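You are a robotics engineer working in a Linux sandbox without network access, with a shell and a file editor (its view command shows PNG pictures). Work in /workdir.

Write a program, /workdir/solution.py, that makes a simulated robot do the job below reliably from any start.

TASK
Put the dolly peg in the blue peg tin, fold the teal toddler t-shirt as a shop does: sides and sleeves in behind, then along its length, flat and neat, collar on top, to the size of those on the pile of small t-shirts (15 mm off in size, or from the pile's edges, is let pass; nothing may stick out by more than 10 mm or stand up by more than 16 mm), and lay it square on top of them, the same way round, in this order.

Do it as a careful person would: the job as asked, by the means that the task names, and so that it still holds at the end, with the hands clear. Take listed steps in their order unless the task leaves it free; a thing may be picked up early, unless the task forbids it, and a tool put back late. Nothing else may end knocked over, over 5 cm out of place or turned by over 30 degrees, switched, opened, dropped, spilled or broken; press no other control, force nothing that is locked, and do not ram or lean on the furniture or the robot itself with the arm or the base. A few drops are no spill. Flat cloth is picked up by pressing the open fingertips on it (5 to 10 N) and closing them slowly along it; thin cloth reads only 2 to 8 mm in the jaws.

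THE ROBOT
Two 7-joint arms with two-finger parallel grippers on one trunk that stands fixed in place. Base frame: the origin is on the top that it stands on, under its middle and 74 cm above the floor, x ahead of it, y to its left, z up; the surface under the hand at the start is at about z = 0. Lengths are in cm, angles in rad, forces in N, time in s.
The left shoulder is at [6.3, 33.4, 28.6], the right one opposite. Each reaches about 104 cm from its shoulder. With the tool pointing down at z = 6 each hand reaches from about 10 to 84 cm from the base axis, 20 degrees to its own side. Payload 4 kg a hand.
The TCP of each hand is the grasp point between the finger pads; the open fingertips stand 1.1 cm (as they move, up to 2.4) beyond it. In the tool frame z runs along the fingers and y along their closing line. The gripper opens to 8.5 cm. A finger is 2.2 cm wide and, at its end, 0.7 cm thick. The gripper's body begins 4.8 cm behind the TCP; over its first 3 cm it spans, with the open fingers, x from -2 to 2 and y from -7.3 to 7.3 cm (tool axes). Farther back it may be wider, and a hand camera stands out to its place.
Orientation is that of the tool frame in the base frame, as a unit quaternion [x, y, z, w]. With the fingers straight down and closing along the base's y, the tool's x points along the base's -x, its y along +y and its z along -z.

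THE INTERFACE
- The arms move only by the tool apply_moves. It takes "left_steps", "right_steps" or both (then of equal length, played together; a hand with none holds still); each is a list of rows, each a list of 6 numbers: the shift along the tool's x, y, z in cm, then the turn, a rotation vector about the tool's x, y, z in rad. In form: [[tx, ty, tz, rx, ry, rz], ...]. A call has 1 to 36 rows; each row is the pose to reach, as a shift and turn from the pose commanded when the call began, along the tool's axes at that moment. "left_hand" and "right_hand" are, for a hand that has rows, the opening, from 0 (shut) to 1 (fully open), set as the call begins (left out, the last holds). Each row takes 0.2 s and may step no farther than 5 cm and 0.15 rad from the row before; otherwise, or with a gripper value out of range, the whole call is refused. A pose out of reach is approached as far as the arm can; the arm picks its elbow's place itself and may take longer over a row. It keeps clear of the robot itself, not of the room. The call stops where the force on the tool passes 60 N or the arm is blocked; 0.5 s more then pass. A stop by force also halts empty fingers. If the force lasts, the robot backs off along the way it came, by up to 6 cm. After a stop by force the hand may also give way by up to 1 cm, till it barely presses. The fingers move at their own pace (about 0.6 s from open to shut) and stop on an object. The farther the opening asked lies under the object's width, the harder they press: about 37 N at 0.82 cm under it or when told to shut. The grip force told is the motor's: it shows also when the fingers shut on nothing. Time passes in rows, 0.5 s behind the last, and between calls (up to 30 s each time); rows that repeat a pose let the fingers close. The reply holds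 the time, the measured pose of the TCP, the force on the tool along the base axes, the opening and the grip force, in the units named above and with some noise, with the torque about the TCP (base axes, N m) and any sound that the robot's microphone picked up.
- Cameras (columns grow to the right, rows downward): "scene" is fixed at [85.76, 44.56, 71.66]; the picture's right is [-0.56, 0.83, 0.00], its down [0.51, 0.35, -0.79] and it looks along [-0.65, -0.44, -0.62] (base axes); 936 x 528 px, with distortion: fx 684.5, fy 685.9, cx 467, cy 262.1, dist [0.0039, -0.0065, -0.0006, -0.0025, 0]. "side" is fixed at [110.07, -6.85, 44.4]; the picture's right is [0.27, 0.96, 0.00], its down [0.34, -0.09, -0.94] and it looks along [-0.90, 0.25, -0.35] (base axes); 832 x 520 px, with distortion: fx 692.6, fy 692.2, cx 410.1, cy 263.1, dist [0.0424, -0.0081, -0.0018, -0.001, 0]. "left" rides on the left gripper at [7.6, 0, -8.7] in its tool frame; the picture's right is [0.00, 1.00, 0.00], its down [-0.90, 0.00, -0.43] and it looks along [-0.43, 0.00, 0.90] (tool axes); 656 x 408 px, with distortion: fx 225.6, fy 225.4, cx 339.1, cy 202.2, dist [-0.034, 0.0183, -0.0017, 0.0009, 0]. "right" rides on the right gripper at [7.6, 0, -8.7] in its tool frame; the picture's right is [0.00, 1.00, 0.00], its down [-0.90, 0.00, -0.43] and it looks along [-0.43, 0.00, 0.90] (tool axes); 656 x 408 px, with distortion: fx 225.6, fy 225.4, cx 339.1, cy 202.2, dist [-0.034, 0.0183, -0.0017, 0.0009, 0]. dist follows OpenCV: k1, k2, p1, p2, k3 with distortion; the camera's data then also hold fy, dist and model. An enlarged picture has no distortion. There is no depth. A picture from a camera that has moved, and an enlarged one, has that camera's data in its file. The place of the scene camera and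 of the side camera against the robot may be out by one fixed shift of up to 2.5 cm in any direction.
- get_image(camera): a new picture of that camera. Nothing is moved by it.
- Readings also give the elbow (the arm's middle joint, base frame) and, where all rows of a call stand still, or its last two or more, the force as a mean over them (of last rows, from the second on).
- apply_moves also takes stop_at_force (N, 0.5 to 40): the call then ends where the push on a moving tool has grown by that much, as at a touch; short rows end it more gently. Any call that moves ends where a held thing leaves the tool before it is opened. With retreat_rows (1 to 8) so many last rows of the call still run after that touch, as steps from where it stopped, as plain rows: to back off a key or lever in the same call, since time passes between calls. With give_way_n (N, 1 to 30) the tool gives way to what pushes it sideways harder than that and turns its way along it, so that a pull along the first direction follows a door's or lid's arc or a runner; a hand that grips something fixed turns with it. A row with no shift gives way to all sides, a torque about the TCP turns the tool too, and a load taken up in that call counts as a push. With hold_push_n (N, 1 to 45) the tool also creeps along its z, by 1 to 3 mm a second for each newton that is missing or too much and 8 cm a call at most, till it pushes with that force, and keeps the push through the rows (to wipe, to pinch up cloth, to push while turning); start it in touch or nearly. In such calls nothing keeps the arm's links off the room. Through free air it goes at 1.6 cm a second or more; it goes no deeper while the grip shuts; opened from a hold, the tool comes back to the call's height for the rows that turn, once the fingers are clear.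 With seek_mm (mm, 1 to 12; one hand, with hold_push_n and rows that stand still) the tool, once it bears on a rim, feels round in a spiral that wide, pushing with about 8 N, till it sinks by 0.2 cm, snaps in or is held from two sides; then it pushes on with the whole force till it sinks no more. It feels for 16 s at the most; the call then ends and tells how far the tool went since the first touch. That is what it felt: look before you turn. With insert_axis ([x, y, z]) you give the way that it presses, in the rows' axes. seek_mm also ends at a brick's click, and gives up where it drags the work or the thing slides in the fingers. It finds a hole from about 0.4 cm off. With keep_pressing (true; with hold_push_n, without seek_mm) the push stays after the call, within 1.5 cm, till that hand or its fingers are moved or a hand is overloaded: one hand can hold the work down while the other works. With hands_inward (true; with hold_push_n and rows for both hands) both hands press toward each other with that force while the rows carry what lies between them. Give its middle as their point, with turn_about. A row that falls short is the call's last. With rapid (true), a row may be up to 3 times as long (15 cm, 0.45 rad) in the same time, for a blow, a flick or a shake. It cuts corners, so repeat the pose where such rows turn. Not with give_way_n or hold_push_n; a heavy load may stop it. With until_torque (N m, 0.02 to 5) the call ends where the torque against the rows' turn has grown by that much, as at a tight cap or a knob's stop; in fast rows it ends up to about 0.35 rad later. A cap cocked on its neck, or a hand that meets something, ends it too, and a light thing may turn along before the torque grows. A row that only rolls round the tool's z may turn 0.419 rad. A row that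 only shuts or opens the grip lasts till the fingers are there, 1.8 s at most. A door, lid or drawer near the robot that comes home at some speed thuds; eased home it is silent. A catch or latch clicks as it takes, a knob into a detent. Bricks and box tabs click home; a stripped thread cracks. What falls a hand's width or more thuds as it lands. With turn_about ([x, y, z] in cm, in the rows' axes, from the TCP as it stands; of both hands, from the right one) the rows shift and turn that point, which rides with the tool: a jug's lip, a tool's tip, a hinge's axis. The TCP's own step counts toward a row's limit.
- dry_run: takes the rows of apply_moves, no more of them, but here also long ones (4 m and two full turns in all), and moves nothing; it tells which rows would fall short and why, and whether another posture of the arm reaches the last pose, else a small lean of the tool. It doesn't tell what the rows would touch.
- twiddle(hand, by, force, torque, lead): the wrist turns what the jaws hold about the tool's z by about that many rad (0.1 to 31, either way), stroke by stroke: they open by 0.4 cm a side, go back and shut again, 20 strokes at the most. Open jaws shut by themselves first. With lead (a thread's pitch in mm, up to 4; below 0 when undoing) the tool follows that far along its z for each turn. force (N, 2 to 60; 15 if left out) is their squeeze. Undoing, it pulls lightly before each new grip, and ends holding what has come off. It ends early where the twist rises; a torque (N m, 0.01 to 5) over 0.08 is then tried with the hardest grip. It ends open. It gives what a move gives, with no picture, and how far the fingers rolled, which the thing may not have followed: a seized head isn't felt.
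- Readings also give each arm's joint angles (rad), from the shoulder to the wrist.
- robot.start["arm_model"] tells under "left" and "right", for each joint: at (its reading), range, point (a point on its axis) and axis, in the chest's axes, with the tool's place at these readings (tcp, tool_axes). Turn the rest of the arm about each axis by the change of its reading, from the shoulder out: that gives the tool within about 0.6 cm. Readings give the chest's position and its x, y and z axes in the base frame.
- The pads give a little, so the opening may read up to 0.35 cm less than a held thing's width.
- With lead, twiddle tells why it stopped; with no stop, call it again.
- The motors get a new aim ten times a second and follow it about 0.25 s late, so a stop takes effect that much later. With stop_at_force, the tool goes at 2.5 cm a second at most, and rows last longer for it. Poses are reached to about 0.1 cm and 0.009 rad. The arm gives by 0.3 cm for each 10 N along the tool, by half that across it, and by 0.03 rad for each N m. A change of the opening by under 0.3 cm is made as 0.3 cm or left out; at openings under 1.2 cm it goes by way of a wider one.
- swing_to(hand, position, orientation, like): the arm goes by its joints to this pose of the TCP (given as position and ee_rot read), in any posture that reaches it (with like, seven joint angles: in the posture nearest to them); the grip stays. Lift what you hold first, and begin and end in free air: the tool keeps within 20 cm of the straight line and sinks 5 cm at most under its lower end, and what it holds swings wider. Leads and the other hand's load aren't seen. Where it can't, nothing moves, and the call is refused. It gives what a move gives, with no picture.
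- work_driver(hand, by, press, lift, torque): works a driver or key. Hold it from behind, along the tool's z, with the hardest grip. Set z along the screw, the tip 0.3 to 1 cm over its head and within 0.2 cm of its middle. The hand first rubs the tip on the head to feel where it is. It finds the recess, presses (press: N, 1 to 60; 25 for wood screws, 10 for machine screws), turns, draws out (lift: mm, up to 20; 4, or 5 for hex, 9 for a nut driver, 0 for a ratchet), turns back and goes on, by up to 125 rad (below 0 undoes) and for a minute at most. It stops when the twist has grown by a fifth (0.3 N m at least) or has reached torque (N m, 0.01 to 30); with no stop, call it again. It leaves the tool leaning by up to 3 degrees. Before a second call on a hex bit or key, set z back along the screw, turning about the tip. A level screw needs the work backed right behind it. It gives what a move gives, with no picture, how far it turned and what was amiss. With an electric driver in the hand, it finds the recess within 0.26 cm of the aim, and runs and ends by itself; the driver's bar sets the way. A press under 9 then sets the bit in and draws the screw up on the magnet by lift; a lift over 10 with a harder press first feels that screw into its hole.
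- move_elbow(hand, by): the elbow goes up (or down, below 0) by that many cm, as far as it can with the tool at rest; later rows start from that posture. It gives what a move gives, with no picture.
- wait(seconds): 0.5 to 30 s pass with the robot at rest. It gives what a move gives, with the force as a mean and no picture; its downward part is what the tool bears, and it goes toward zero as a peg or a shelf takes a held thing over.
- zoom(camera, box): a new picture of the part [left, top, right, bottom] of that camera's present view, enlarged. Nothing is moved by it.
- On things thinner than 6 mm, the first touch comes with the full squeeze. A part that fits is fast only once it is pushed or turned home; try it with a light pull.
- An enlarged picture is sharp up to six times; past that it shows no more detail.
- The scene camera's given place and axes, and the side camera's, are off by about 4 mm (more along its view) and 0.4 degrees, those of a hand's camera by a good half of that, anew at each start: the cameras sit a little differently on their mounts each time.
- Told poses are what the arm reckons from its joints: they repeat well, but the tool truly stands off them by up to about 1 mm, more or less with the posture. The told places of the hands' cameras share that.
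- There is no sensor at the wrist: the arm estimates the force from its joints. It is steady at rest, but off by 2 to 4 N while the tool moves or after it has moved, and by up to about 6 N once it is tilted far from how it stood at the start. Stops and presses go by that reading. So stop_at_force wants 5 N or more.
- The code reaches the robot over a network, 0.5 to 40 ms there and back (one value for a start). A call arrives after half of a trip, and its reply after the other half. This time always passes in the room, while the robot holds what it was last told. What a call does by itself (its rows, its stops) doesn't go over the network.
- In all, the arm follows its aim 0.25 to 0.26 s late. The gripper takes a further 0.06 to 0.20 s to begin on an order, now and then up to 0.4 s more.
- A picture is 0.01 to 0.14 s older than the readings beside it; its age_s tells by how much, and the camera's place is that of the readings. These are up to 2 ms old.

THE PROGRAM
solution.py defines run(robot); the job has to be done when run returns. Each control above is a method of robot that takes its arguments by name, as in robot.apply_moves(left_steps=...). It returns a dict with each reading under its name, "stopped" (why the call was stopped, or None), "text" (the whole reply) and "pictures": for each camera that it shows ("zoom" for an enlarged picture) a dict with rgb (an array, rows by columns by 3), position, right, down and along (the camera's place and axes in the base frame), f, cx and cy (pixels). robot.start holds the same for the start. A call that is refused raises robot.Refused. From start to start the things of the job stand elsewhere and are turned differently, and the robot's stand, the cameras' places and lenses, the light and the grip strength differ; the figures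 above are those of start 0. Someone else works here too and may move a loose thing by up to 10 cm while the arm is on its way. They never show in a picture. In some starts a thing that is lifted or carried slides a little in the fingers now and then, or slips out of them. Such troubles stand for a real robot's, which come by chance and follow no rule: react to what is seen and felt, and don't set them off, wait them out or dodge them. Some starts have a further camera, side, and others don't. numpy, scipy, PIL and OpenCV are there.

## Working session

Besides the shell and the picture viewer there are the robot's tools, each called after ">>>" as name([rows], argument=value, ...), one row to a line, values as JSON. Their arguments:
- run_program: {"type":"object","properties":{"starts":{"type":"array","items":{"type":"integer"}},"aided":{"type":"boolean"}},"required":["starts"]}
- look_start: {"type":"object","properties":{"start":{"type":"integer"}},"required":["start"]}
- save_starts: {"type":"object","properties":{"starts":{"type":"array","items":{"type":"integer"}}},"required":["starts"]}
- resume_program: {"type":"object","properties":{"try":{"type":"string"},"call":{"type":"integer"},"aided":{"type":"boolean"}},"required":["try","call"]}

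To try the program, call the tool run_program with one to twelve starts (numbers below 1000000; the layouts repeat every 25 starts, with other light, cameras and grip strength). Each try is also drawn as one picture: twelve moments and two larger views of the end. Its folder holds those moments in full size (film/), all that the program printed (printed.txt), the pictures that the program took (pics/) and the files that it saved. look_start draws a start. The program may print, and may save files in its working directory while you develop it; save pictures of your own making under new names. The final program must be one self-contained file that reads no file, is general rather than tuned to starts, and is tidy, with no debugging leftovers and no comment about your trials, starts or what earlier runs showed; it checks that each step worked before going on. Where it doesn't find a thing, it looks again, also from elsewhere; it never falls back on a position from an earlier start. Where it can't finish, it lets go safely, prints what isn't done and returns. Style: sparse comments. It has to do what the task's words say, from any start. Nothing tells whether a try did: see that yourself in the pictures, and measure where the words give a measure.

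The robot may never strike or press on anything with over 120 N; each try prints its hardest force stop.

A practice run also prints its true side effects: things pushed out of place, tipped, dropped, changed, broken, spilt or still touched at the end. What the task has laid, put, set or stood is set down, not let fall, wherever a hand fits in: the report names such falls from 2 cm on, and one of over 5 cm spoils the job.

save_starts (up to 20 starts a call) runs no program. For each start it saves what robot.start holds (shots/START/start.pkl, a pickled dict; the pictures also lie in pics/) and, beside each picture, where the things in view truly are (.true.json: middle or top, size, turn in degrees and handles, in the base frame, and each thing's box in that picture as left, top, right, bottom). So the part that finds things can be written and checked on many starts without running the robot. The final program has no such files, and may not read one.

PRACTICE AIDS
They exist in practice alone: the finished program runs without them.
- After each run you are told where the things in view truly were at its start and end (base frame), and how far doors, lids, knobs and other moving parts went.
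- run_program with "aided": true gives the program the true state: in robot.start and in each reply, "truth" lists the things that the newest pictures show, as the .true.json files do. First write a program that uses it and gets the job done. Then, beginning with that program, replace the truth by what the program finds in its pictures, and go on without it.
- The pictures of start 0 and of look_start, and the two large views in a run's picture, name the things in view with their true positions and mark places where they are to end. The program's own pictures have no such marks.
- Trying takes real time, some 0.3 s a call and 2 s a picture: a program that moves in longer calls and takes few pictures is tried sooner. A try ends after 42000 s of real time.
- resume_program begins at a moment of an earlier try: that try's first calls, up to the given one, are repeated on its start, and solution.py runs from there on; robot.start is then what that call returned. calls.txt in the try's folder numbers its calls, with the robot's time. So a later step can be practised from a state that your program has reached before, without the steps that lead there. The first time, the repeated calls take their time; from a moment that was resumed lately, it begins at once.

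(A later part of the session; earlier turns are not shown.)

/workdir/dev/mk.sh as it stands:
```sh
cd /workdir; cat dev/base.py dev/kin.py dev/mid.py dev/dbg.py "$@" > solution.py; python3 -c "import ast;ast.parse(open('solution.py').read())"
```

```bash
cd /workdir && cat src/d_plan.py src/e_work.py
```

```text
Hold = namedtuple("Hold", "points yaws")
Route = namedtuple("Route", "poses hands index cost")
PRESS_Z, DRAG, ARCH = 0.05, 5.0, 0.55
LAY_PITCH, FOLD_PITCH = 0.25, 0.7


def path(keys):
    """Keys of poses [..., hold, 6] as paths [..., hold, key, 6]."""
    return np.stack(np.broadcast_arrays(*keys), -2)


def pinching(hold):
    return [pose(hold.points, z, hold.yaws) for z in (8, PRESS_Z)]


def leaving(keys):
    """The keys, and one more that draws the fingers out along themselves."""
    back = -4.5 * pointing(keys[-1])
    return keys + [keys[-1] + pose(back, back[..., 2], 0)]


def lifting(hold, starts, way, depth):
    """Keys that lift the cloth till it hangs free and bring the held points over the starts."""
    middles = [p.mean(-2, keepdims=True) for p in (hold.points, starts)]
    before, after = hold.points - middles[0], starts - middles[1]
    if starts.shape[-2] == 2:
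        turn = wrap(heading(after) - heading(before))[..., :1]
    else:
        turn = wrap(heading(way) - hold.yaws)
    keys, top = pinching(hold), depth + 7
    for t, spread, z in ((0, 0.3, 0.4 * top), (0, 1, top - 3), (0.25, 1, top), (0.5, 1, top), (0.75, 1, top), (1, 1, top - 5)):
        reach = norm(before) + (norm(after) - norm(before)) * spread
        place = middles[0] + (middles[1] - middles[0]) * t + along(heading(before) + turn * t) * reach[..., None]
        keys.append(pose(place, z, hold.yaws + turn * t))
    return keys


def laying(hold, ends, way, depth, pitch=0.0):
    """Keys that lift the cloth and lay it down along way, drawing it straight, with the fingers trailing by pitch."""
    keys = lifting(hold, ends - way * (depth + DRAG + 2), way, depth)
    yaws, lean = keys[-1][..., 3], -way * pitch
    low = pose(ends - way * 4, 3.3, yaws, lean)
    return keys + [keys[-1] + (low - keys[-1]) * t for t in (0.25, 0.5, 0.7, 0.85, 1)] + [pose(ends, 0.9, yaws, lean)]


def folding(keys, ends, end_z):
    """The keys, and more that take the held points over in an arch to the ends."""
    start = keys[-1]
    shift = ends - start[..., :2]
    end = pose(ends, end_z, start[..., 3], -unit(shift) * FOLD_PITCH)
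    rise = pose((0, 0), 0.8 + ARCH * norm(shift) / 2, 0)
    return keys + [start + (end - start) * (1 - math.cos(a)) / 2 + rise * math.sin(a) for a in np.arange(1, 7) * math.pi / 6]


def stacking(hold, ends, way, depth, floor):
    """Keys that lift a packet by one end and lay it down along way on a floor."""
    keys = lifting(hold, ends - way * (depth + DRAG), way, depth + floor - 3)
    end, bulge = pose(ends, floor + 1.5, keys[-1][..., 3]), pose(way * 2, 2, 0)
    return keys + [keys[-1] + (end - keys[-1]) * t + bulge * math.sin(t * math.pi) for t in (0.25, 0.5, 0.75, 1)]


def gaps(balls, radii, others, other_radii):
    """How far each ball is from the nearest of the others."""
    squares = sum((balls[..., None, k] - others[..., None, :, k]) ** 2 for k in range(3))
    return (np.sqrt(squares) - other_radii).min(-1) - radii


class Planner:
    """Finds routes that keep the arms in reach and clear of everything. A route's poses run by key and hand."""

    BODY = np.array([(0, 0, 3)] + [(-0.7 - 0.37 * (z - 10), 0, z) for z in range(10, 71, 6)], np.float32)
    BODY_RADII = np.array([7.0] + [5.3] * 11, np.float32)
    HOME = np.array([36.0, 0.0])
    # The ways to bend a pair of poses: any at all, or each hand's yaw and its lean with and across that, and a shift of both.
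    ANY_BEND = np.eye(12).reshape(12, 2, 6) * (5, 5, 5, 0.3, 0.3, 0.3)
    CLOTH_BEND = np.concatenate([ANY_BEND[[3, 4, 5, 9, 10, 11]], ANY_BEND[:2] + ANY_BEND[6:8]])
    PINCH_STIFFNESS = (3.0, 1.0, 3.0) * 2 + (1e5,) * 2
    LAY_STIFFNESS = (0.5, 0.15, 0.15) * 2 + (1e5,) * 2
    HANG_STIFFNESS = (0.1, 0.03, 0.03) * 2 + (1e5,) * 2
    CARRY_STIFFNESS = (0.05, 0.02, 0.02) * 2 + (0.05,) * 2

    def __init__(self, arms, room):
        self.arms, self.room, self.chance = [arms[s] for s in SIDES], room, np.random.default_rng(0)
        self.tried = []  # DEV
        parks = [np.array([46.0, 51.0 * SIGN[s]]) for s in SIDES]
        self.parked = np.array([pose(p, 26, arm.inward(p)) for p, arm in zip(parks, self.arms)])

    def spare(self, poses):
        """How far the pairs of poses keep from each of their limits; the first is that the arms don't cross."""
        radii, hand = Arm.RADII, Arm.HAND_BALLS
        balls = [np.asfortranarray(arm.balls(poses[:, i]), np.float32) for i, arm in enumerate(self.arms)]
        between, middle = poses[:, 0, :2] - poses[:, 1, :2], poses[..., :2].mean(1)
        ahead = unit(sum(unit(middle - arm.base) for arm in self.arms) + (0.3, 0))
        spare = [3 * (dot(between, left_of(ahead)) + 0.4 * norm(between))[:, None]]
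        for i, (arm, own) in enumerate(zip(self.arms, balls)):
            q = poses[:, i]
            spare += [gaps(own[:, 5:], radii[5:], balls[1 - i], radii) - 1,
                      gaps(own[:, 7:], radii[7:], self.BODY, self.BODY_RADII) - 1.5,
                      gaps(own[:, hand], radii[hand], own[:, :6], radii[:6]) - 3.5,
                      self.room.headroom(own[:, hand]) - radii[hand],
                      np.c_[2 * arm.joints(q)[2] - 1, (2.8 - np.abs(arm.twist(q))) * 20, (1.3 - norm(q[:, 4:])) * 20]]
        return np.concatenate(spare, 1, dtype=np.float32)

    def faults(self, poses):
        """By how much the pairs of poses miss their limits, rounded off where they just meet them."""
        flat = poses.reshape(-1, 2, 6)
        spare = np.concatenate([self.spare(np.asfortranarray(flat[i:i + 1000])) for i in range(0, len(flat), 1000)])
        return np.ascontiguousarray((np.sqrt(spare ** 2 + 0.2) - spare) / 2).reshape(poses.shape[:-2] + (-1,))

    def bend(self, poses, ways, stiffness, free=1.0, rough=False):
        """The routes [route, key, hand, 6] bent to meet their limits, their costs, and their worst faults."""
        ahead, count = along(poses[..., 3]), len(ways)
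        nudges, u = 0.01 * np.eye(count + 1, count, -1)[:, None, None], np.zeros(poses.shape[:2] + (count,))

        def bent(u):
            d = np.tensordot(u, ways, 1) * free
            return poses + np.concatenate([d[..., :4], d[..., 4:5] * ahead + d[..., 5:] * left_of(ahead)], -1)

        rounds, smooth = (4, 0.0) if rough else (14, 0.15)
        for _ in range(rounds):
            faults = self.faults(bent(u + nudges))
            slopes = np.moveaxis(faults[1:] - faults[0], 0, -2) * 100
            kinks = -np.diff(u, 2, axis=1, prepend=u[:, :1], append=u[:, -1:])
            pull = slopes @ faults[0, ..., None] + (stiffness * u + smooth * kinks)[..., None]
            step = np.linalg.solve(slopes @ slopes.swapaxes(-1, -2) + np.eye(count) * (stiffness + 0.5)[..., None], pull)[..., 0]
            u -= step / np.maximum(1, norm(step) / 1.5)[..., None]
        poses = bent(u)
        faults = self.faults(poses)
        if not rough:
            faults = np.concatenate([faults, self.faults((poses[:, 1:] + poses[:, :-1]) / 2) / 2], 1)
        costs = (faults ** 2).sum((1, 2)) + (stiffness * u ** 2).sum((1, 2)) + smooth * (np.diff(u, axis=1) ** 2).sum((1, 2))
        return poses, costs, faults.max((1, 2))

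    def choices(self, paths):
        """Each way to give the paths [path, hold, key, 6] to the hands, and those hands; a hand without one is parked."""
        count, found = paths.shape[1], []
        for hands, flips in itertools.product(itertools.permutations(range(2), count), itertools.product((0, math.pi), repeat=count)):
            poses = np.tile(self.parked, (len(paths), paths.shape[2], 1, 1))
            for q, hand, flip in zip(paths.swapaxes(0, 1), hands, flips):
                twist = self.arms[hand].twist(q) - flip
                turns = np.round((twist.max(-1) + twist.min(-1)) / (4 * math.pi))[..., None]
                poses[..., hand, :] = q + pose((0, 0), 0, flip + 2 * math.pi * turns)
            found.append((poses, hands))
        return map(np.array, zip(*found))

    def attempts(self, keys, picks, rough):
        """Bends the likeliest choices for each path through the keys. Results run by pick, then by path."""
        kept = np.arange(len(keys))[1::2] if rough else np.arange(len(keys))
        paths = path(keys)[..., kept, :]
        poses, hands = self.choices(paths.reshape((-1,) + paths.shape[-3:]))
        faults = self.faults(poses)
        order = np.argsort((faults.max(-1) + 2 * faults[..., 0]).sum(-1), 0)[:picks]
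        poses, hands = np.concatenate(poses[order, np.arange(order.shape[1])]), hands[order.ravel()]
        free = (hands[..., None] == np.arange(2)).any(1)[:, None, :, None]
        z = np.where(free, poses[..., 2:3], 99).min(2)
        kinds = [kept[:, None] == 1, z < 6, z > np.maximum(20, z.max(1, keepdims=True) - 4)]
        stiffness = np.select(kinds, [self.PINCH_STIFFNESS, self.LAY_STIFFNESS, self.CARRY_STIFFNESS], self.HANG_STIFFNESS)
        count = 8 if z.max() > 20 else 6
        return hands, *self.bend(poses, self.CLOTH_BEND[:count], stiffness[..., :count], free, rough)

    def strain(self, keys):
        """A quick guess at the cost of each path through the keys, of which the second is the pinch."""
        _, _, costs, worst = self.attempts(keys, 2, True)
        return (costs + 8 * np.maximum(0, worst - 0.4)).reshape((2,) + path(keys).shape[:-3]).min(0)

    def routes(self, keys, costs=0.0):
        """Safe routes along any of the paths through the keys, the cheapest first."""
        costs = np.broadcast_to(costs, path(keys).shape[:-3]).ravel()
        hands, poses, bends, worst = self.attempts(keys, 3 if len(costs) > 6 else 8, False)
        index = np.arange(len(hands)) % len(costs)
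        costs = costs[index] + bends
        self.tried += [(self.faults(q), q) for q in poses[np.argsort(worst)[:3]]]  # DEV
        return [Route(poses[i], tuple(hands[i].tolist()), index[i], costs[i]) for i in np.argsort(costs) if worst[i] < 1]

    def flights(self, start, goal):
        """Safe routes through the air that go round each arm's own base, with the hands well apart."""
        paces = np.array([(1, 1), (0.5, 2.5), (2.5, 0.5)])[:, None]
        t = ((1 - np.cos(np.linspace(0, math.pi, 17)[1:-1, None])) / 2) ** paces
        bases = np.array([arm.base for arm in self.arms])
        out, back = start[:, :2] - bases, goal[:, :2] - bases
        poses = start + (goal - start) * t[..., None]
        radius = norm(out) + (norm(back) - norm(out)) * t
        places = bases + along(heading(out) + (heading(back) - heading(out)) * t) * radius[..., None]
        between = places - places[..., ::-1, :]
        poses[..., :2] = places + unit(between) * np.maximum(0, 12 - norm(between) / 2)[..., None]
        poses[..., 2] = np.maximum(poses[..., 2], 12)
        poses, costs, worst = self.bend(poses, self.ANY_BEND, np.full(t.shape[:2] + (12,), 0.07))
        return [np.concatenate([poses[i], [goal]]) for i in np.argsort(costs + (0, 1, 1)) if worst[i] < 1]

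    def placements(self, outlines, judge):
        """The best frames for a piece of work, and their costs: for what its weighted outlines lie on, and as judged."""
        lattice = Grid((0, 0), 60, 0.3).all_places().reshape(-1, 2)
        parts = [np.vstack([dense(o, 2.5), lattice[SHEET.sample(SHEET.filled(o), lattice, 0) > 0.5]]) for o, _ in outlines]
        points, hazard = np.vstack(parts), self.room.hazard()
        weights = np.concatenate([np.full(len(part), weight) for part, (_, weight) in zip(parts, outlines)])

        def frames(spots):
            return Frame(spots[:, None, :2], spots[:, 2:])

        def ground(spots):
            places = frames(spots).place(points)
            return TABLE.sample(hazard, places, 10) @ weights + (norm(np.average(places, 1, weights) - self.HOME) / 12) ** 2

        centres, spots = Grid(self.HOME, np.array([36, 54]), 1 / 4).all_places().reshape(-1, 2), []
        for angle in np.arange(24) * math.pi / 12:
            turned = np.c_[centres + self.chance.uniform(-2, 2, 2), np.full(len(centres), angle)]
            spots.append(turned[np.argsort(ground(turned))[:12]])
        spots = np.vstack(spots)
        costs = ground(spots) + judge(frames(spots))
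        for parents, spread in ((20, 2.0), (10, 1.2), (5, 0.7)):
            near = np.repeat(spots[np.argsort(costs)[:parents]], 60 // parents, 0)
            near += self.chance.normal(0, spread, near.shape) * (1, 1, 0.06)
            spots, costs = np.vstack([spots, near]), np.r_[costs, ground(near) + judge(frames(near))]
        best = []
        for i in np.argsort(costs):
            if len(best) < 12 and all(norm((spots[i] - spots[j]) * (1, 1, 20)) > 0.5 * len(best) for j in best):
                best.append(i)
        return frames(spots[best]), costs[best]


Shot = namedtuple("Shot", "camera picture")
STATIONS = np.array([(38.0, 26.0), (38.0, -26.0), (46.0, 0.0)])
JAWS, PAT_JAWS, LEAN_RISE = 3.0, 4.0, 0.55


def by_side(poses, hands=(0, 1)):
    return {SIDES[i]: poses[:, i] for i in hands}


class Worker:
    """Looks about, and takes the hands where they are wanted."""

    def __init__(self, robot):
        self.bot = Bot(robot)
        self.room = Room([np.zeros(2)] + [arm.base for arm in self.bot.arm.values()])
        self.planner = Planner(self.bot.arm, self.room)
        self.colours, self.eyes = {}, SIDES

    def view(self, shot, grid, z):
        return View(shot.picture, grid, z, self.colours[shot.camera])

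    def closeup(self, shot, centre, radius, z, draped=False):
        picture, grid = self.bot.zoom(shot.camera, shot.picture, centre, radius), Grid(centre, radius + 1, 8)
        return self.view(Shot(shot.camera, picture), grid, z + draped * self.room.ground(grid.all_places()))

    def survey(self):
        """Finds which hand cameras see well, and maps the top with them."""
        self.swing([self.bot.arm[s].eye_pose(over) for s, over in zip(SIDES, STATIONS)])
        shots, washed = [Shot(s, self.bot.picture(s)) for s in SIDES], {}
        for s, picture in shots:
            self.colours[s], washed[s] = table_colour(picture)
        self.eyes = [s for s in SIDES if washed[s] <= max(0.3, min(washed.values()))]
        shots = [shot if shot.camera in self.eyes else self.look(over) for shot, over in zip(shots, STATIONS)]
        shots.append(self.look(STATIONS[2]))
        self.room.learn([self.view(shot, TABLE, 1.5) for shot in shots[::-1]])
        return shots[::-1]

    def look(self, over, distance=58):
        poses = {s: self.bot.arm[s].eye_pose(over, distance) for s in self.eyes}
        for s in sorted(poses, key=lambda s: abs(norm(over - self.bot.arm[s].base) - 44)):
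            goal = self.planner.parked.copy()
            goal[SIDES.index(s)] = poses[s]
            if self.fly(goal, {s: OPEN}):
                return Shot(s, self.bot.picture(s))
        raise Trouble("no camera can be brought over the work")

    def locate(self, name, finder):
        """The tin or the pile, measured from straight above, and the view of it."""
        places = [thing.frame.centre for thing in [getattr(self.room, name)] if thing] + list(STATIONS)
        for _ in range(6):
            if not places:
                break
            over = places.pop(0)
            shot = self.look(over, 48)
            rough = finder(self.view(shot, TABLE, 3.2), self.room.on_top)
            if rough and norm(rough.frame.centre - over) > 7:
                places.insert(0, rough.frame.centre)
            elif rough:
                view = self.closeup(shot, rough.frame.centre, 17, 3.2)
                if thing := finder(view, self.room.on_top):
                    self.room.follow(view, 0)
                    return thing, view
        raise Trouble(f"the {name} is not found")

    def swing(self, goal):
        waiting = dict(zip(SIDES, goal))
        for s in SIDES * 2:
            if s in waiting and self.bot.swing(s, waiting[s]):
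                del waiting[s]
        return not waiting

    def hop(self, goal, grip):
        self.bot.resync()
        flights = map(by_side, self.planner.flights(np.array([self.bot.cmd[s] for s in SIDES]), goal))
        paths = next(filter(self.bot.can, flights), None)
        return paths is not None and self.bot.go(paths, grip=grip)

    def fly(self, goal, grip=None):
        """Takes both hands through the air, by way of their parking places if need be."""
        return self.hop(goal, grip) or self.swing(self.planner.parked) and self.hop(goal, grip)

    def approach(self, routes, opening):
        """Brings the hands over the start of the first route that the arms can follow."""
        for n, route in enumerate(routes):
            if sum(other.hands == route.hands for other in routes[:n]) > 4:
                continue
            for s, park in zip(SIDES, self.planner.parked):
                if self.bot.contorted(s) and self.bot.cmd[s][2] > 15:
                    self.bot.swing(s, park)
            paths = by_side(route.poses[1:], route.hands)
            if self.fly(route.poses[0], dict.fromkeys(paths, opening)) and self.bot.can(paths):
                return route
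        return None

    def pinch(self, poses, opening):
        """Presses the fingertips on the cloth and closes them. A hand that misses tries again, wider and firmer."""
        empty = list(poses)
        for wider, deeper in ((0, 0), (1.2, 0.15)):
            if not self.bot.go({s: [raised(poses[s], 2)] for s in empty}, grip=dict.fromkeys(empty, opening + wider)):
                return False
            self.bot.go({s: [raised(poses[s], LEAN_RISE * norm(poses[s][4:]) - deeper)] for s in empty}, step=0.8)
            self.bot.grip(dict.fromkeys(empty, 0))
            log('        widths', [self.bot.width(s) for s in poses], [self.bot.last[s + '_ft_force'][2] for s in poses])  # DEV
            empty = [s for s in poses if not self.holding([s])]
            if not empty:
                break
        return not empty

    def holding(self, sides):
        return all(0.1 < self.bot.width(s) < 2 for s in sides)

    def carry(self, paths):
        """Follows the paths with the cloth. After a slip, what is still held is laid down all the same."""
        if self.bot.go(paths):
            return self.holding(paths)
        key = np.sum([norm(p[:, :3] - self.bot.cmd[s][:3]) for s, p in paths.items()], 0).argmin()
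        if not self.bot.go({s: p[key:] for s, p in paths.items()}):
            self.lower(paths)
        return False

    def lower(self, sides):
        drop = min(self.bot.cmd[s][2] for s in sides) - 6
        if drop > 0:
            self.bot.go({s: [raised(self.bot.cmd[s], -drop)] for s in sides}, stop_at_force=15)

    def let_go(self, sides, opening=3.0, away=None):
        self.bot.grip(dict.fromkeys(sides, opening))
        self.bot.go({s: [away[s] if away else raised(self.bot.cmd[s], 9)] for s in sides}, step=3)

    def handle(self, routes, opening):
        """Takes the cloth along one of the routes. Gives that route, or None, and whether the cloth came along."""
        route = self.approach(routes, opening)
        if not route:
            return None, False
        paths = by_side(route.poses, route.hands)
        done = self.pinch({s: p[1] for s, p in paths.items()}, opening) and self.carry({s: p[2:-1] for s, p in paths.items()})
        self.let_go(paths, away=done and {s: p[-1] for s, p in paths.items()})
        return route, done

    def pat(self, places, way, floor):
        """Presses the cloth down at each place with two fingertips that are spread along way."""
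        keys = [pose([p], floor + z, heading(left_of(way))) for p in places for z in (5.5, 0, 5.5)]
        route = self.approach(self.planner.routes(keys), PAT_JAWS)
        if route:
            (side, poses), = by_side(route.poses, route.hands).items()
            poses[1::3, 2] += 1.5 * norm(poses[1::3, 4:]) - 0.2
            if not self.bot.go({side: np.repeat(poses, np.tile([1, 2, 1], len(places)), 0)[1:]}, step=3):
                self.let_go([side])
        return route is not None

    def heights(self, centre, radius, levels):
        """A height map from three pictures taken a little apart."""
        side, picture = self.look(centre, 46)
        pictures, home = [self.bot.zoom(side, picture, centre, radius + 3)], self.bot.cmd[side]
        for turn in (-1.0, 1.0):
            back = along(self.bot.arm[side].inward(centre) + turn) * 8
            if not any(self.bot.can({side: [q]}) and self.bot.go({side: [q]}) for q in (home + pose(k * back, 0, 0) for k in (1, -1))):
                raise Trouble("the height of the t-shirt cannot be measured")
            pictures.append(self.bot.zoom(side, self.bot.picture(side), centre, radius + 3))
        grid = Grid(centre, radius, 10)
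        return grid, relief(pictures, grid, levels)

    def give_up(self):
        """Sets down whatever is held, and draws the hands back."""
        for s in SIDES:
            if self.bot.width(s) < 2:
                self.lower([s])
            if self.bot.cmd[s][2] < 10:
                self.let_go([s])
```

```bash
cd /workdir && cat src/a_core.py src/h_run.py src/z_dbg.py src/e9.py; cat src/v1.txt; cat src/mk.sh
```

```text
"""Puts the peg in its tin, spreads and folds the t-shirt, and lays it on the pile. Lengths are in cm."""
import itertools
import math
from collections import namedtuple

import cv2
import numpy as np
from scipy import ndimage, optimize
from scipy.spatial.transform import Rotation as Rot

SIDES = ("left", "right")
OTHER = {"left": "right", "right": "left"}
SIGN = {"left": 1, "right": -1}
UP = np.array([0.0, 0.0, 1.0])
OPEN = 8.5
TIP = 2.4
CAMERA_AT = np.array([7.6, 0.0, -8.7 - TIP])
UPPER, FORE, HAND, SHOULDER_Z = 42.1, 31.4, 31.0 + TIP, 28.6


class Trouble(Exception):
    """The job can't go on."""


def xy(p):
    return np.array(p[:2], float)


def at(p, z):
    return np.array([p[0], p[1], z], float)


def norm(v):
    return np.linalg.norm(v, axis=-1)


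def unit(v):
    return np.asarray(v, float) / (norm(v)[..., None] + 1e-12)


def dot(a, b):
    return (np.asarray(a) * b).sum(-1)


def wrap(a):
    return (a + math.pi) % (2 * math.pi) - math.pi


def heading(v):
    return np.arctan2(v[..., 1], v[..., 0])


def along(a):
    return np.stack([np.cos(a), np.sin(a)], -1)


def left_of(v):
    return np.stack([-v[..., 1], v[..., 0]], -1)


class Frame(namedtuple("Frame", "centre angle")):
    """A frame on the table. Its points are (across, along): to the right of its heading, and with it."""

    def way(self, v):
        v, ahead = np.asarray(v, float), along(self.angle)
        return v[..., 1:] * ahead - v[..., :1] * left_of(ahead)

    def place(self, p):
        return self.centre + self.way(p)

    def local(self, p):
        d, ahead = np.asarray(p) - self.centre, along(self.angle)
        return np.stack([-dot(d, left_of(ahead)), dot(d, ahead)], -1)


def pose(p, z, yaw, lean=(0.0, 0.0)):
    """A hand's pose: its fingertips' place, the way its camera faces (not wrapped), and the fingers' lean from straight down."""
    p, lean = np.asarray(p, float), np.asarray(lean, float)
    return np.stack(np.broadcast_arrays(p[..., 0], p[..., 1], z, yaw, lean[..., 0], lean[..., 1]), -1)


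def rotation(q):
    return Rot.from_rotvec([q[5], -q[4], 0]) * Rot.from_euler("z", q[3]) * Rot.from_quat([0, 1, 0, 0])


def pointing(q):
    tilt = norm(q[..., 4:])[..., None]
    return np.concatenate([q[..., 4:] * np.sinc(tilt / math.pi), -np.cos(tilt)], -1)


def tcp(q):
    return q[:3] - TIP * pointing(q)


def raised(q, by):
    return q + [0, 0, by, 0, 0, 0]


class Arm:
    """A rough model of an arm with its elbow up, good for ranking plans."""

    RADII = np.array([5.0] * 3 + [5.2] * 4 + [4.8] * 3 + [4.6] * 4 + [3.0, 3.0, 1.8, 2.8], np.float32)
    HAND_BALLS = slice(10, None)

    def __init__(self, base):
        self.base, self.shoulder = base, at(base, SHOULDER_Z)

    def inward(self, p):
        """The yaw that has the wrist in the middle of its range."""
        return heading(p[..., :2] - self.base) + math.pi

    def joints(self, q):
        """Elbow and wrist, and how far the arm is from each end of its reach."""
        way = pointing(q)
        wrist = q[..., :3] - HAND * way
        span = norm(wrist - self.shoulder)
        ahead = unit(wrist - self.shoulder)
        cos = np.clip((UPPER ** 2 + span ** 2 - FORE ** 2) / (2 * UPPER * span), -1, 1)[..., None]
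        elbow = self.shoulder + UPPER * (cos * ahead + np.sqrt(1 - cos ** 2) * unit(UP - ahead * ahead[..., 2:]))
        bend = np.arccos(np.clip(dot(unit(wrist - elbow), way), -1, 1))
        out = norm(wrist[..., :2] - self.base)
        return elbow, wrist, np.stack([span - 25.5, 70.5 - span, (1.92 - bend) * 30, out - 14], -1)

    def twist(self, q):
        return self.inward(self.joints(q)[1]) - q[..., 3]

    def balls(self, q):
        elbow, wrist, _ = self.joints(q)
        way, tip = pointing(q), q[..., :3]
        side = np.concatenate([-along(q[..., 3]), 0 * tip[..., :1]], -1)
        side = unit(side - way * dot(side, way)[..., None])
        jaw = np.cross(way, side)
        points = [0 * tip + at(self.base, z) for z in (8, 18, SHOULDER_Z)]
        points += [self.shoulder + (elbow - self.shoulder) * t for t in (0.25, 0.5, 0.75, 1)]
        points += [elbow + (wrist - elbow) * t for t in (0.33, 0.67, 1)]
        points += [tip - way * d for d in (28, 23, 18, 13)]
        points += [tip - way * 8 + jaw * 2.8, tip - way * 8 - jaw * 2.8, tip - way * 2, tip - way * 12 + side * 7.6]
        return np.stack(points, -2)

    def eye_pose(self, over, distance=58):
        """The pose that has the camera look at a place from as nearly above as it can, past the fingers."""
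        out, tries = unit(over - self.base), []
        for tilt in sorted(np.arange(-10, 17) * 0.05, key=abs):
            q = pose(over - out * distance * math.sin(tilt), distance * math.cos(tilt), self.inward(over), out * (tilt + 0.17))
            q[:3] -= rotation(q).apply(CAMERA_AT)
            tries.append(q)
        return max(tries, key=lambda q: min(*self.joints(q)[2], 1.5))


class Bot:
    """The robot, moved by poses of its fingertips."""

    def __init__(self, robot):
        self.robot, self.last = robot, robot.start
        start = robot.start if "arm_model" in robot.start else dev_model()  # DEV
        self.arm = {s: Arm(xy(start["arm_model"][s]["point"][0]) + xy(start["chest position"])) for s in SIDES}
        self.cmd = {s: self.measured(s) for s in SIDES}

    def measured(self, s):
        turn = Rot.from_quat(self.last[s + "_ee_rot"])
        way = turn.apply(UP)
        tip = self.last[s + "_position"] + TIP * way
        lean = unit(way[:2]) * math.acos(np.clip(-way[2], -1, 1))
        yaw = heading((Rot.from_rotvec([-lean[1], lean[0], 0]) * turn).apply([-1, 0, 0]))
        joints = self.last[s + "_joint angles"]
        near = self.arm[s].inward(tip - HAND * way) - SIGN[s] * (joints[6] + joints[4] * math.cos(joints[5]))
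        return pose(tip, tip[2], near + wrap(yaw - near), lean)

    def resync(self):
        """In free air: takes up where the hands are, if that isn't where they were sent."""
        for s in SIDES:
            miss = self.measured(s) - self.cmd[s]
            if norm(miss[:3]) > 0.6 or norm(miss[3:]) > 0.035:
                self.cmd[s] = self.measured(s)

    def contorted(self, s):
        return abs(self.last[s + "_joint angles"][2]) > 1.2

    def width(self, s):
        return self.last[s + "_width"]

    def rows(self, paths):
        args = {}
        for s, path in paths.items():
            back, turns = rotation(self.cmd[s]).inv(), [np.zeros(3)]
            for q in path:
                turn = (back * rotation(q)).as_rotvec()
                turns.append(min((turn, turn - 2 * math.pi * unit(turn)), key=lambda t: norm(t - turns[-1])))
            shifts = back.apply([tcp(q) - tcp(self.cmd[s]) for q in path])
            args[s + "_steps"] = np.c_[shifts, turns[1:]].round(4).tolist()
        return args

    def steps(self, paths, step, turn):
        """The paths from where the hands are now, cut into rows no longer than step and turn."""
        paths = {s: np.vstack([self.cmd[s], path]) for s, path in paths.items()}
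        gaps = np.array([np.diff(path, axis=0) for path in paths.values()])
        need = np.maximum(norm(gaps[..., :3]) / step, (np.abs(gaps[..., 3]) + norm(gaps[..., 4:])) / turn).max(0)
        counts = np.maximum(1, np.ceil(need)).astype(int)
        return {s: np.vstack([np.linspace(a, b, n + 1)[1:] for a, b, n in zip(path, path[1:], counts)])
                for s, path in paths.items()}

    def go(self, paths, step=4.6, grip=None, **options):
        """Moves the hands in step through their poses; True if they got to the end."""
        paths = self.steps(paths, step, 0.145)
        hands = {s + "_hand": min(1.0, width / OPEN) for s, width in (grip or {}).items()}
        turns = max(np.ptp(np.r_[self.cmd[s][3], path[:, 3]]) for s, path in paths.items())
        count = 36 if turns < 2.7 else 18
        for i in range(0, len(next(iter(paths.values()))), count):
            part = {s: path[i:i + count] for s, path in paths.items()}
            self.last = self.robot.apply_moves(**self.rows(part), **hands, **options)
            cut = bool(self.last["stopped"]) or "out of reach" in self.last["text"]
            for s, path in part.items():
                self.cmd[s] = self.measured(s) if cut else path[-1]
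            if cut:
                return False
        return True

    def can(self, paths):
        rows = self.rows(self.steps(paths, 25, 1.5))
        self.verdict = self.robot.dry_run(**{name: steps[:36] for name, steps in rows.items()})["text"]  # DEV
        return "fall short" not in self.verdict

    def grip(self, widths):
        return self.go({s: [self.cmd[s]] for s in widths}, grip=widths)

    def swing(self, s, q):
        arm = self.arm[s]
        like = [-SIGN[s] * float(heading(xy(q) - arm.base)), 0.3, 0.0, 1.3, 0.0, 1.4, SIGN[s] * float(arm.twist(q))]
        try:
            self.last = self.robot.swing_to(hand=s, position=tcp(q).tolist(), orientation=rotation(q).as_quat().tolist(), like=like)
        except self.robot.Refused:
            return False
        self.cmd[s] = self.measured(s)
        return not self.last["stopped"]

    def picture(self, camera):
        return self.robot.get_image(camera=camera)["pictures"][camera]

    def zoom(self, camera, picture, centre, radius):
        ring = centre + radius * along(np.arange(12) * math.pi / 6)
        uv = np.nan_to_num(project(picture, np.c_[ring, np.zeros(12)]))
        size = np.array(picture["rgb"].shape[1::-1])
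        low = np.clip(uv.min(0), 0, size - 40)
        box = np.r_[low, np.clip(uv.max(0), low + 40, size)]
        return self.robot.zoom(camera=camera, box=box.astype(int).tolist())["pictures"]["zoom"]


def project(picture, points):
    d = np.asarray(points, float) - picture["position"]
    z = d @ picture["along"]
    z = np.where(z < 1, np.nan, z)
    x, y = d @ picture["right"] / z, d @ picture["down"] / z
    k = picture.get("dist")
    if k is not None:
        r2 = x * x + y * y
        g = np.where(r2 < 4, 1 + k[0] * r2 + k[1] * r2 ** 2 + k[4] * r2 ** 3, np.nan)
        x, y = x * g + 2 * k[2] * x * y + k[3] * (r2 + 2 * x * x), y * g + k[2] * (r2 + 2 * y * y) + 2 * k[3] * x * y
    return np.stack([picture["cx"] + picture["f"] * x, picture["cy"] + picture.get("fy", picture["f"]) * y], -1)


def run(robot):
    worker = Worker(robot)
    undone = ["the peg is not in the tin", "the t-shirt is not neatly folded on the pile"]
    try:
        shots = worker.survey()
        PegWork(worker).run(shots)
        del undone[0]
        ShirtWork(worker, shots).run()
        print("The peg is in the tin and the t-shirt lies folded on the pile.")
    except (Trouble, robot.Refused) as trouble:
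        worker.give_up()
        print(f"Not finished ({trouble}): {'; '.join(undone)}.")
import time,os,re,pickle
T0=time.time()
def dev_model():
    return pickle.load(open('/workdir/shots/0/start.pkl','rb'))
def log(*a):
    with open('log.txt','a') as f: print(*a,file=f)
def startno():
    m=re.search(r'start(\d+)',os.getcwd()); return int(m.group(1)) if m else -1
def tru(b):
    return {t['name']:t for t in b.last.get('truth') or []}
def tee(b):
    return tru(b).get('teal toddler t-shirt')
def show(b,tag):
    L=b.last; t=tee(b)
    s=f"[{time.time()-T0:5.0f}r {L['time']:5.1f}s] {tag} {'STOP ' if L['stopped'] else ''}"
    for h in SIDES:
        s+=f" | {h[0]} {[round(v,1) for v in L[h+'_position']]} w{L[h+'_width']} g{L[h+'_gripper_force']} F{L[h+'_ft_force']}"
    if t: s+=f"\n        tee {t['own_corners']} neck {t['neck']} top {t['top_z']} open {t['lies_open']}".replace(', ',',')
    extra=[l for l in L['text'].split('\n') if not re.match(r'(time|left_|right_|chest|left joints|right joints)',l)]
    extra=[l[:200] for l in extra if 'as much as was asked' not in l]
    if extra: s+='\n        '+' / '.join(extra)
    log(s)
def snap(b,*cams):
    for c in cams or ('scene','side'):
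        try: b.picture(c)
        except b.robot.Refused: pass
def keep(name,obj):
    pickle.dump(obj,open(name+'.pkl','wb'))
VARIANTS={}
LIMIT=(11,5400)
def fm(a,n=1): return np.round(np.asarray(a,float),n).tolist()
def instrument():
    G=globals(); G.update(VARIANTS.get(startno(),{})); log('variant',VARIANTS.get(startno()))
    S={'top':0,'ops':0}
    go,swing,can=Bot.go,Bot.swing,Bot.can
    def go2(self,paths,*a,**k):
        ok=go(self,paths,*a,**k)
        if not ok: show(self,'   GO CUT')
        return ok
    def swing2(self,s,q):
        ok=swing(self,s,q)
        if not ok or self.last['time']>25: log('   swing',s,fm(q),ok)
        return ok
    def can2(self,paths):
        ok=can(self,paths)
        if not ok: log('   CANNOT',self.verdict[:400].replace('\n',' / '),{s:fm(p[-1]) for s,p in paths.items()})
        return ok
    Bot.go,Bot.swing,Bot.can=go2,swing2,can2
    pinch,carry,let_go,handle=Worker.pinch,Worker.carry,Worker.let_go,Worker.handle
    def pinch2(self,poses,opening):
        ok=pinch(self,poses,opening); show(self.bot,f' pinch {ok} '+str({s:fm(q,2) for s,q in poses.items()}))
        log('        joints',[self.bot.last[s+'_joint angles'] for s in SIDES]); return ok
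    def carry2(self,paths):
        ok=carry(self,paths); show(self.bot,f' carry {ok} '+str({s:fm(p[-1],2) for s,p in paths.items()})); return ok
    Worker.pinch,Worker.carry=pinch2,carry2
    pat=Worker.pat
    def pat2(self,places,way,floor):
        ok=pat(self,places,way,floor); t=tee(self.bot); log(f'   pat {ok} {len(places)}',t and t['top_z']); return ok
    Worker.pat=pat2
    see,make,moves,lie=ShirtWork.see,ShirtWork.make,ShirtWork.moves,Cloth.lie
    def lie2(self,c):
        if not hasattr(self,'_lie'): self._lie=lie(self,c)
        return self._lie
    Cloth.lie=lie2
    def see2(self):
        c=see(self); S['top']+=1; b=c.block(self.angle); g=c.grid; im=np.clip(c.view.rgb,0,255).astype(np.uint8)[...,::-1].copy()
        show(self.worker.bot,f'SEE {S["top"]} {self.stage}')
        msg=f'        area {c.area:.0f} print {c.print_area:.0f} block {fm(b.frame.centre)} {math.degrees(b.frame.angle):.1f} size {fm(b.size)} ragged {b.ragged:.1f}'
        t=tee(self.worker.bot)
        px=lambda p:np.round(g.cells(p)[...,::-1]).astype(np.int32)
        raw=im.copy()
        if self.stage not in('packet','stacked'):
            l=c.lie(self.catalogue); msg+=f'\n        lie {fm(l.frame.centre)} {math.degrees(l.frame.angle):.0f} crease {math.degrees(wrap(l.crease.angle)):.1f} {l.crease.offset:.1f} misfit {l.misfit:.2f}'
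            if l.misfit<1.5:
                for p in px(l.place(dense(PATTERN,1.0))): cv2.circle(im,tuple(map(int,p)),1,(0,0,255),-1)
        if self.stage=='stacked':
            msg+=f'\n        corners vs pile {fm(self.pile.frame.local(b.frame.place(rectangle(b.size)))-rectangle(self.pile.size+0.5))}'
            cv2.polylines(im,[px(self.pile.frame.place(rectangle(self.pile.size)))],True,(0,255,255),1)
        log(msg)
        cv2.imwrite(f'top{S["top"]}_{self.stage}.jpg',im,[1,92])
        keep(f'view{S["top"]}',dict(rgb=raw,corner=g.corner,scale=g.scale,mask=np.packbits(c.mask),shape=g.shape,truth=self.worker.bot.last.get('truth'),colours=self.worker.colours,colour=c.view.table_is,stage=self.stage,angle=self.angle))
        return c
    KINDS=[f'arm{i}' for i in range(5,18)]+[f'body{i}' for i in range(7,18)]+[f'own{i}' for i in range(10,18)]+[f'room{i}' for i in range(10,18)]+['near','far','wrist','out','twist','lean']
    def moves2(self,stage,keys,frames,middle,costs=0.0):
        if S['ops']>=LIMIT[0] or time.time()-T0>LIMIT[1]: raise Trouble('dev limit')
        self.planner.tried.clear(); r=moves(self,stage,keys,frames,middle,costs)
        if not r:
            f,p=min(self.planner.tried,key=lambda t:t[0].max()); i,j=np.unravel_index(f.argmax(),f.shape)
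            log(f'   NO ROUTE {stage}',fm(f.max()),'cross' if j==0 else 'LR'[(j-1)//46]+':'+KINDS[(j-1)%46],'key',i,'of',len(p),fm(p[i]))
        else: log(f'   plan {stage} {len(r)} routes cost {r[0].cost:.1f}','' if np.ndim(costs)==0 else f'best: total {self.parts[1][0]:.0f} own {self.parts[2][0]:.0f} later {self.parts[3][0]:.0f}',f'cpu {time.process_time():.0f}')
        return r
    def make2(self,ms,*a):
        if not ms: return False
        t=time.time(); log(f'MOVE {ms[0].stage}'); ok=make(self,ms,*a); S['ops']+=ok
        if not ok: log('   NO ROUTE (refused)')
        else: log(f'   -> {self.stage} angle {math.degrees(self.angle):.0f} place {fm(self.place)} took {time.time()-t:.0f}r', {k.split()[1]:(v['centre'][:2],v['yaw']) for k,v in tru(self.worker.bot).items() if k in('blue peg tin','folded red t-shirt')})
        return ok
    ShirtWork.see,ShirtWork.make,ShirtWork.moves=see2,make2,moves2
    pmove,pin,loc=PegWork.move,PegWork.in_tin,Worker.locate
    def pmove2(self,peg):
        log('peg seen',fm(peg.centre),round(math.degrees(peg.angle)),'true',tru(self.bot).get('dolly peg')); ok=pmove(self,peg); show(self.bot,f'peg move {ok}'); return ok
    def pin2(self):
        ok=pin(self); log('in tin',ok); return ok
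    def loc2(self,name,finder):
        r=loc(self,name,finder); t=tru(self.bot).get({'tin':'blue peg tin','pile':'folded red t-shirt'}[name]) or {}
        log(f'{name} {fm(r[0].frame.centre,2)} {math.degrees(r[0].frame.angle):.1f} {fm(r[0].size)} true {t.get("centre")} {t.get("yaw")} {t.get("size")}'); return r
    PegWork.move,PegWork.in_tin,Worker.locate=pmove2,pin2,loc2
run0=run
def run(robot):
    instrument()
    try: run0(robot)
    except Exception:
        import traceback; log(traceback.format_exc()); print('CRASH')
    log('end',round(time.time()-T0))
SLACK=3.0; LIMIT=(11,4200)
def is_half_folded(self,cloth,lie): return lie.misfit<0.7 and cloth.print_area<8 and abs(math.sin(lie.crease.angle))<0.15 and abs(lie.crease.offset-self.width/2)<2.4
ShirtWork.is_half_folded=is_half_folded
_pf=ShirtWork.press_flat
ShirtWork.press_flat=lambda self:_pf(self) or True
def lean_test(S):
    W=S.worker; b=W.bot; rng=np.random.default_rng(3)
    L=[(a,c,k) for k in (0.55,0.1) for a,c in ((.3,0),(.55,0),(0,.25),(0,-.25),(0,.45),(0,-.45),(.35,.25),(-.35,-.25))]
    spots=[((x,-18.5),(0,1)) for x in (-11,-4,4,11)]+[((k*14.4,y),(-k,0)) for k in (1,-1) for y in (-12,-4)]
    for rep in range(3):
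      for half in range(2):
        c=S.see(); lie=c.lie(S.catalogue); sp=[spots[i] for i in rng.permutation(8)]
        for (a,cc,k),(p,i) in zip(L[half*8:half*8+8],sp):
            if time.time()-T0>3600: return
            inward=lie.frame.way(i); h=hold_rim(c.rim(lie.frame.place(p),inward)[None],inward); lean=a*left_of(inward)+cc*inward
            for sg in (1,-1):
                lean=sg*a*left_of(inward)+cc*inward
                r=W.planner.routes([pose(h.points,z,h.yaws,lean) for z in (6,PRESS_Z)])
                if r and r[0].cost<1: break
            r=W.approach(r,3.0)
            if not r: log('LT no route'); continue
            (s,P),=by_side(r.poses,r.hands).items(); q=P[1]
            b.go({s:[raised(q,2)]}); b.go({s:[raised(q,k*norm(q[4:]))]},step=.8); f0=b.last[s+'_ft_force'][2]; b.grip({s:0}); w,f=b.width(s),b.last[s+'_ft_force'][2]
            b.go({s:[raised(q,4),raised(q,1)]},step=2); log('LT',a,cc,k,'actual',fm([dot(q[4:],left_of(inward)),dot(q[4:],inward)],2),'w',w,b.width(s),'F',f0,f)
            W.let_go([s])
_ff=ShirtWork.first_fold
def first_fold(self,hold,lead):
    if startno()==452 and self.stage=='open': lean_test(self); raise Trouble('tested')
    return [] if startno()==452 else _ff(self,hold,lead)
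ShirtWork.first_fold=first_fold
cd /workdir/src; cat [a-y]_*.py z_dbg.py "$@" > ../solution.py; python3 -c "import ast;ast.parse(open('../solution.py').read())"
```

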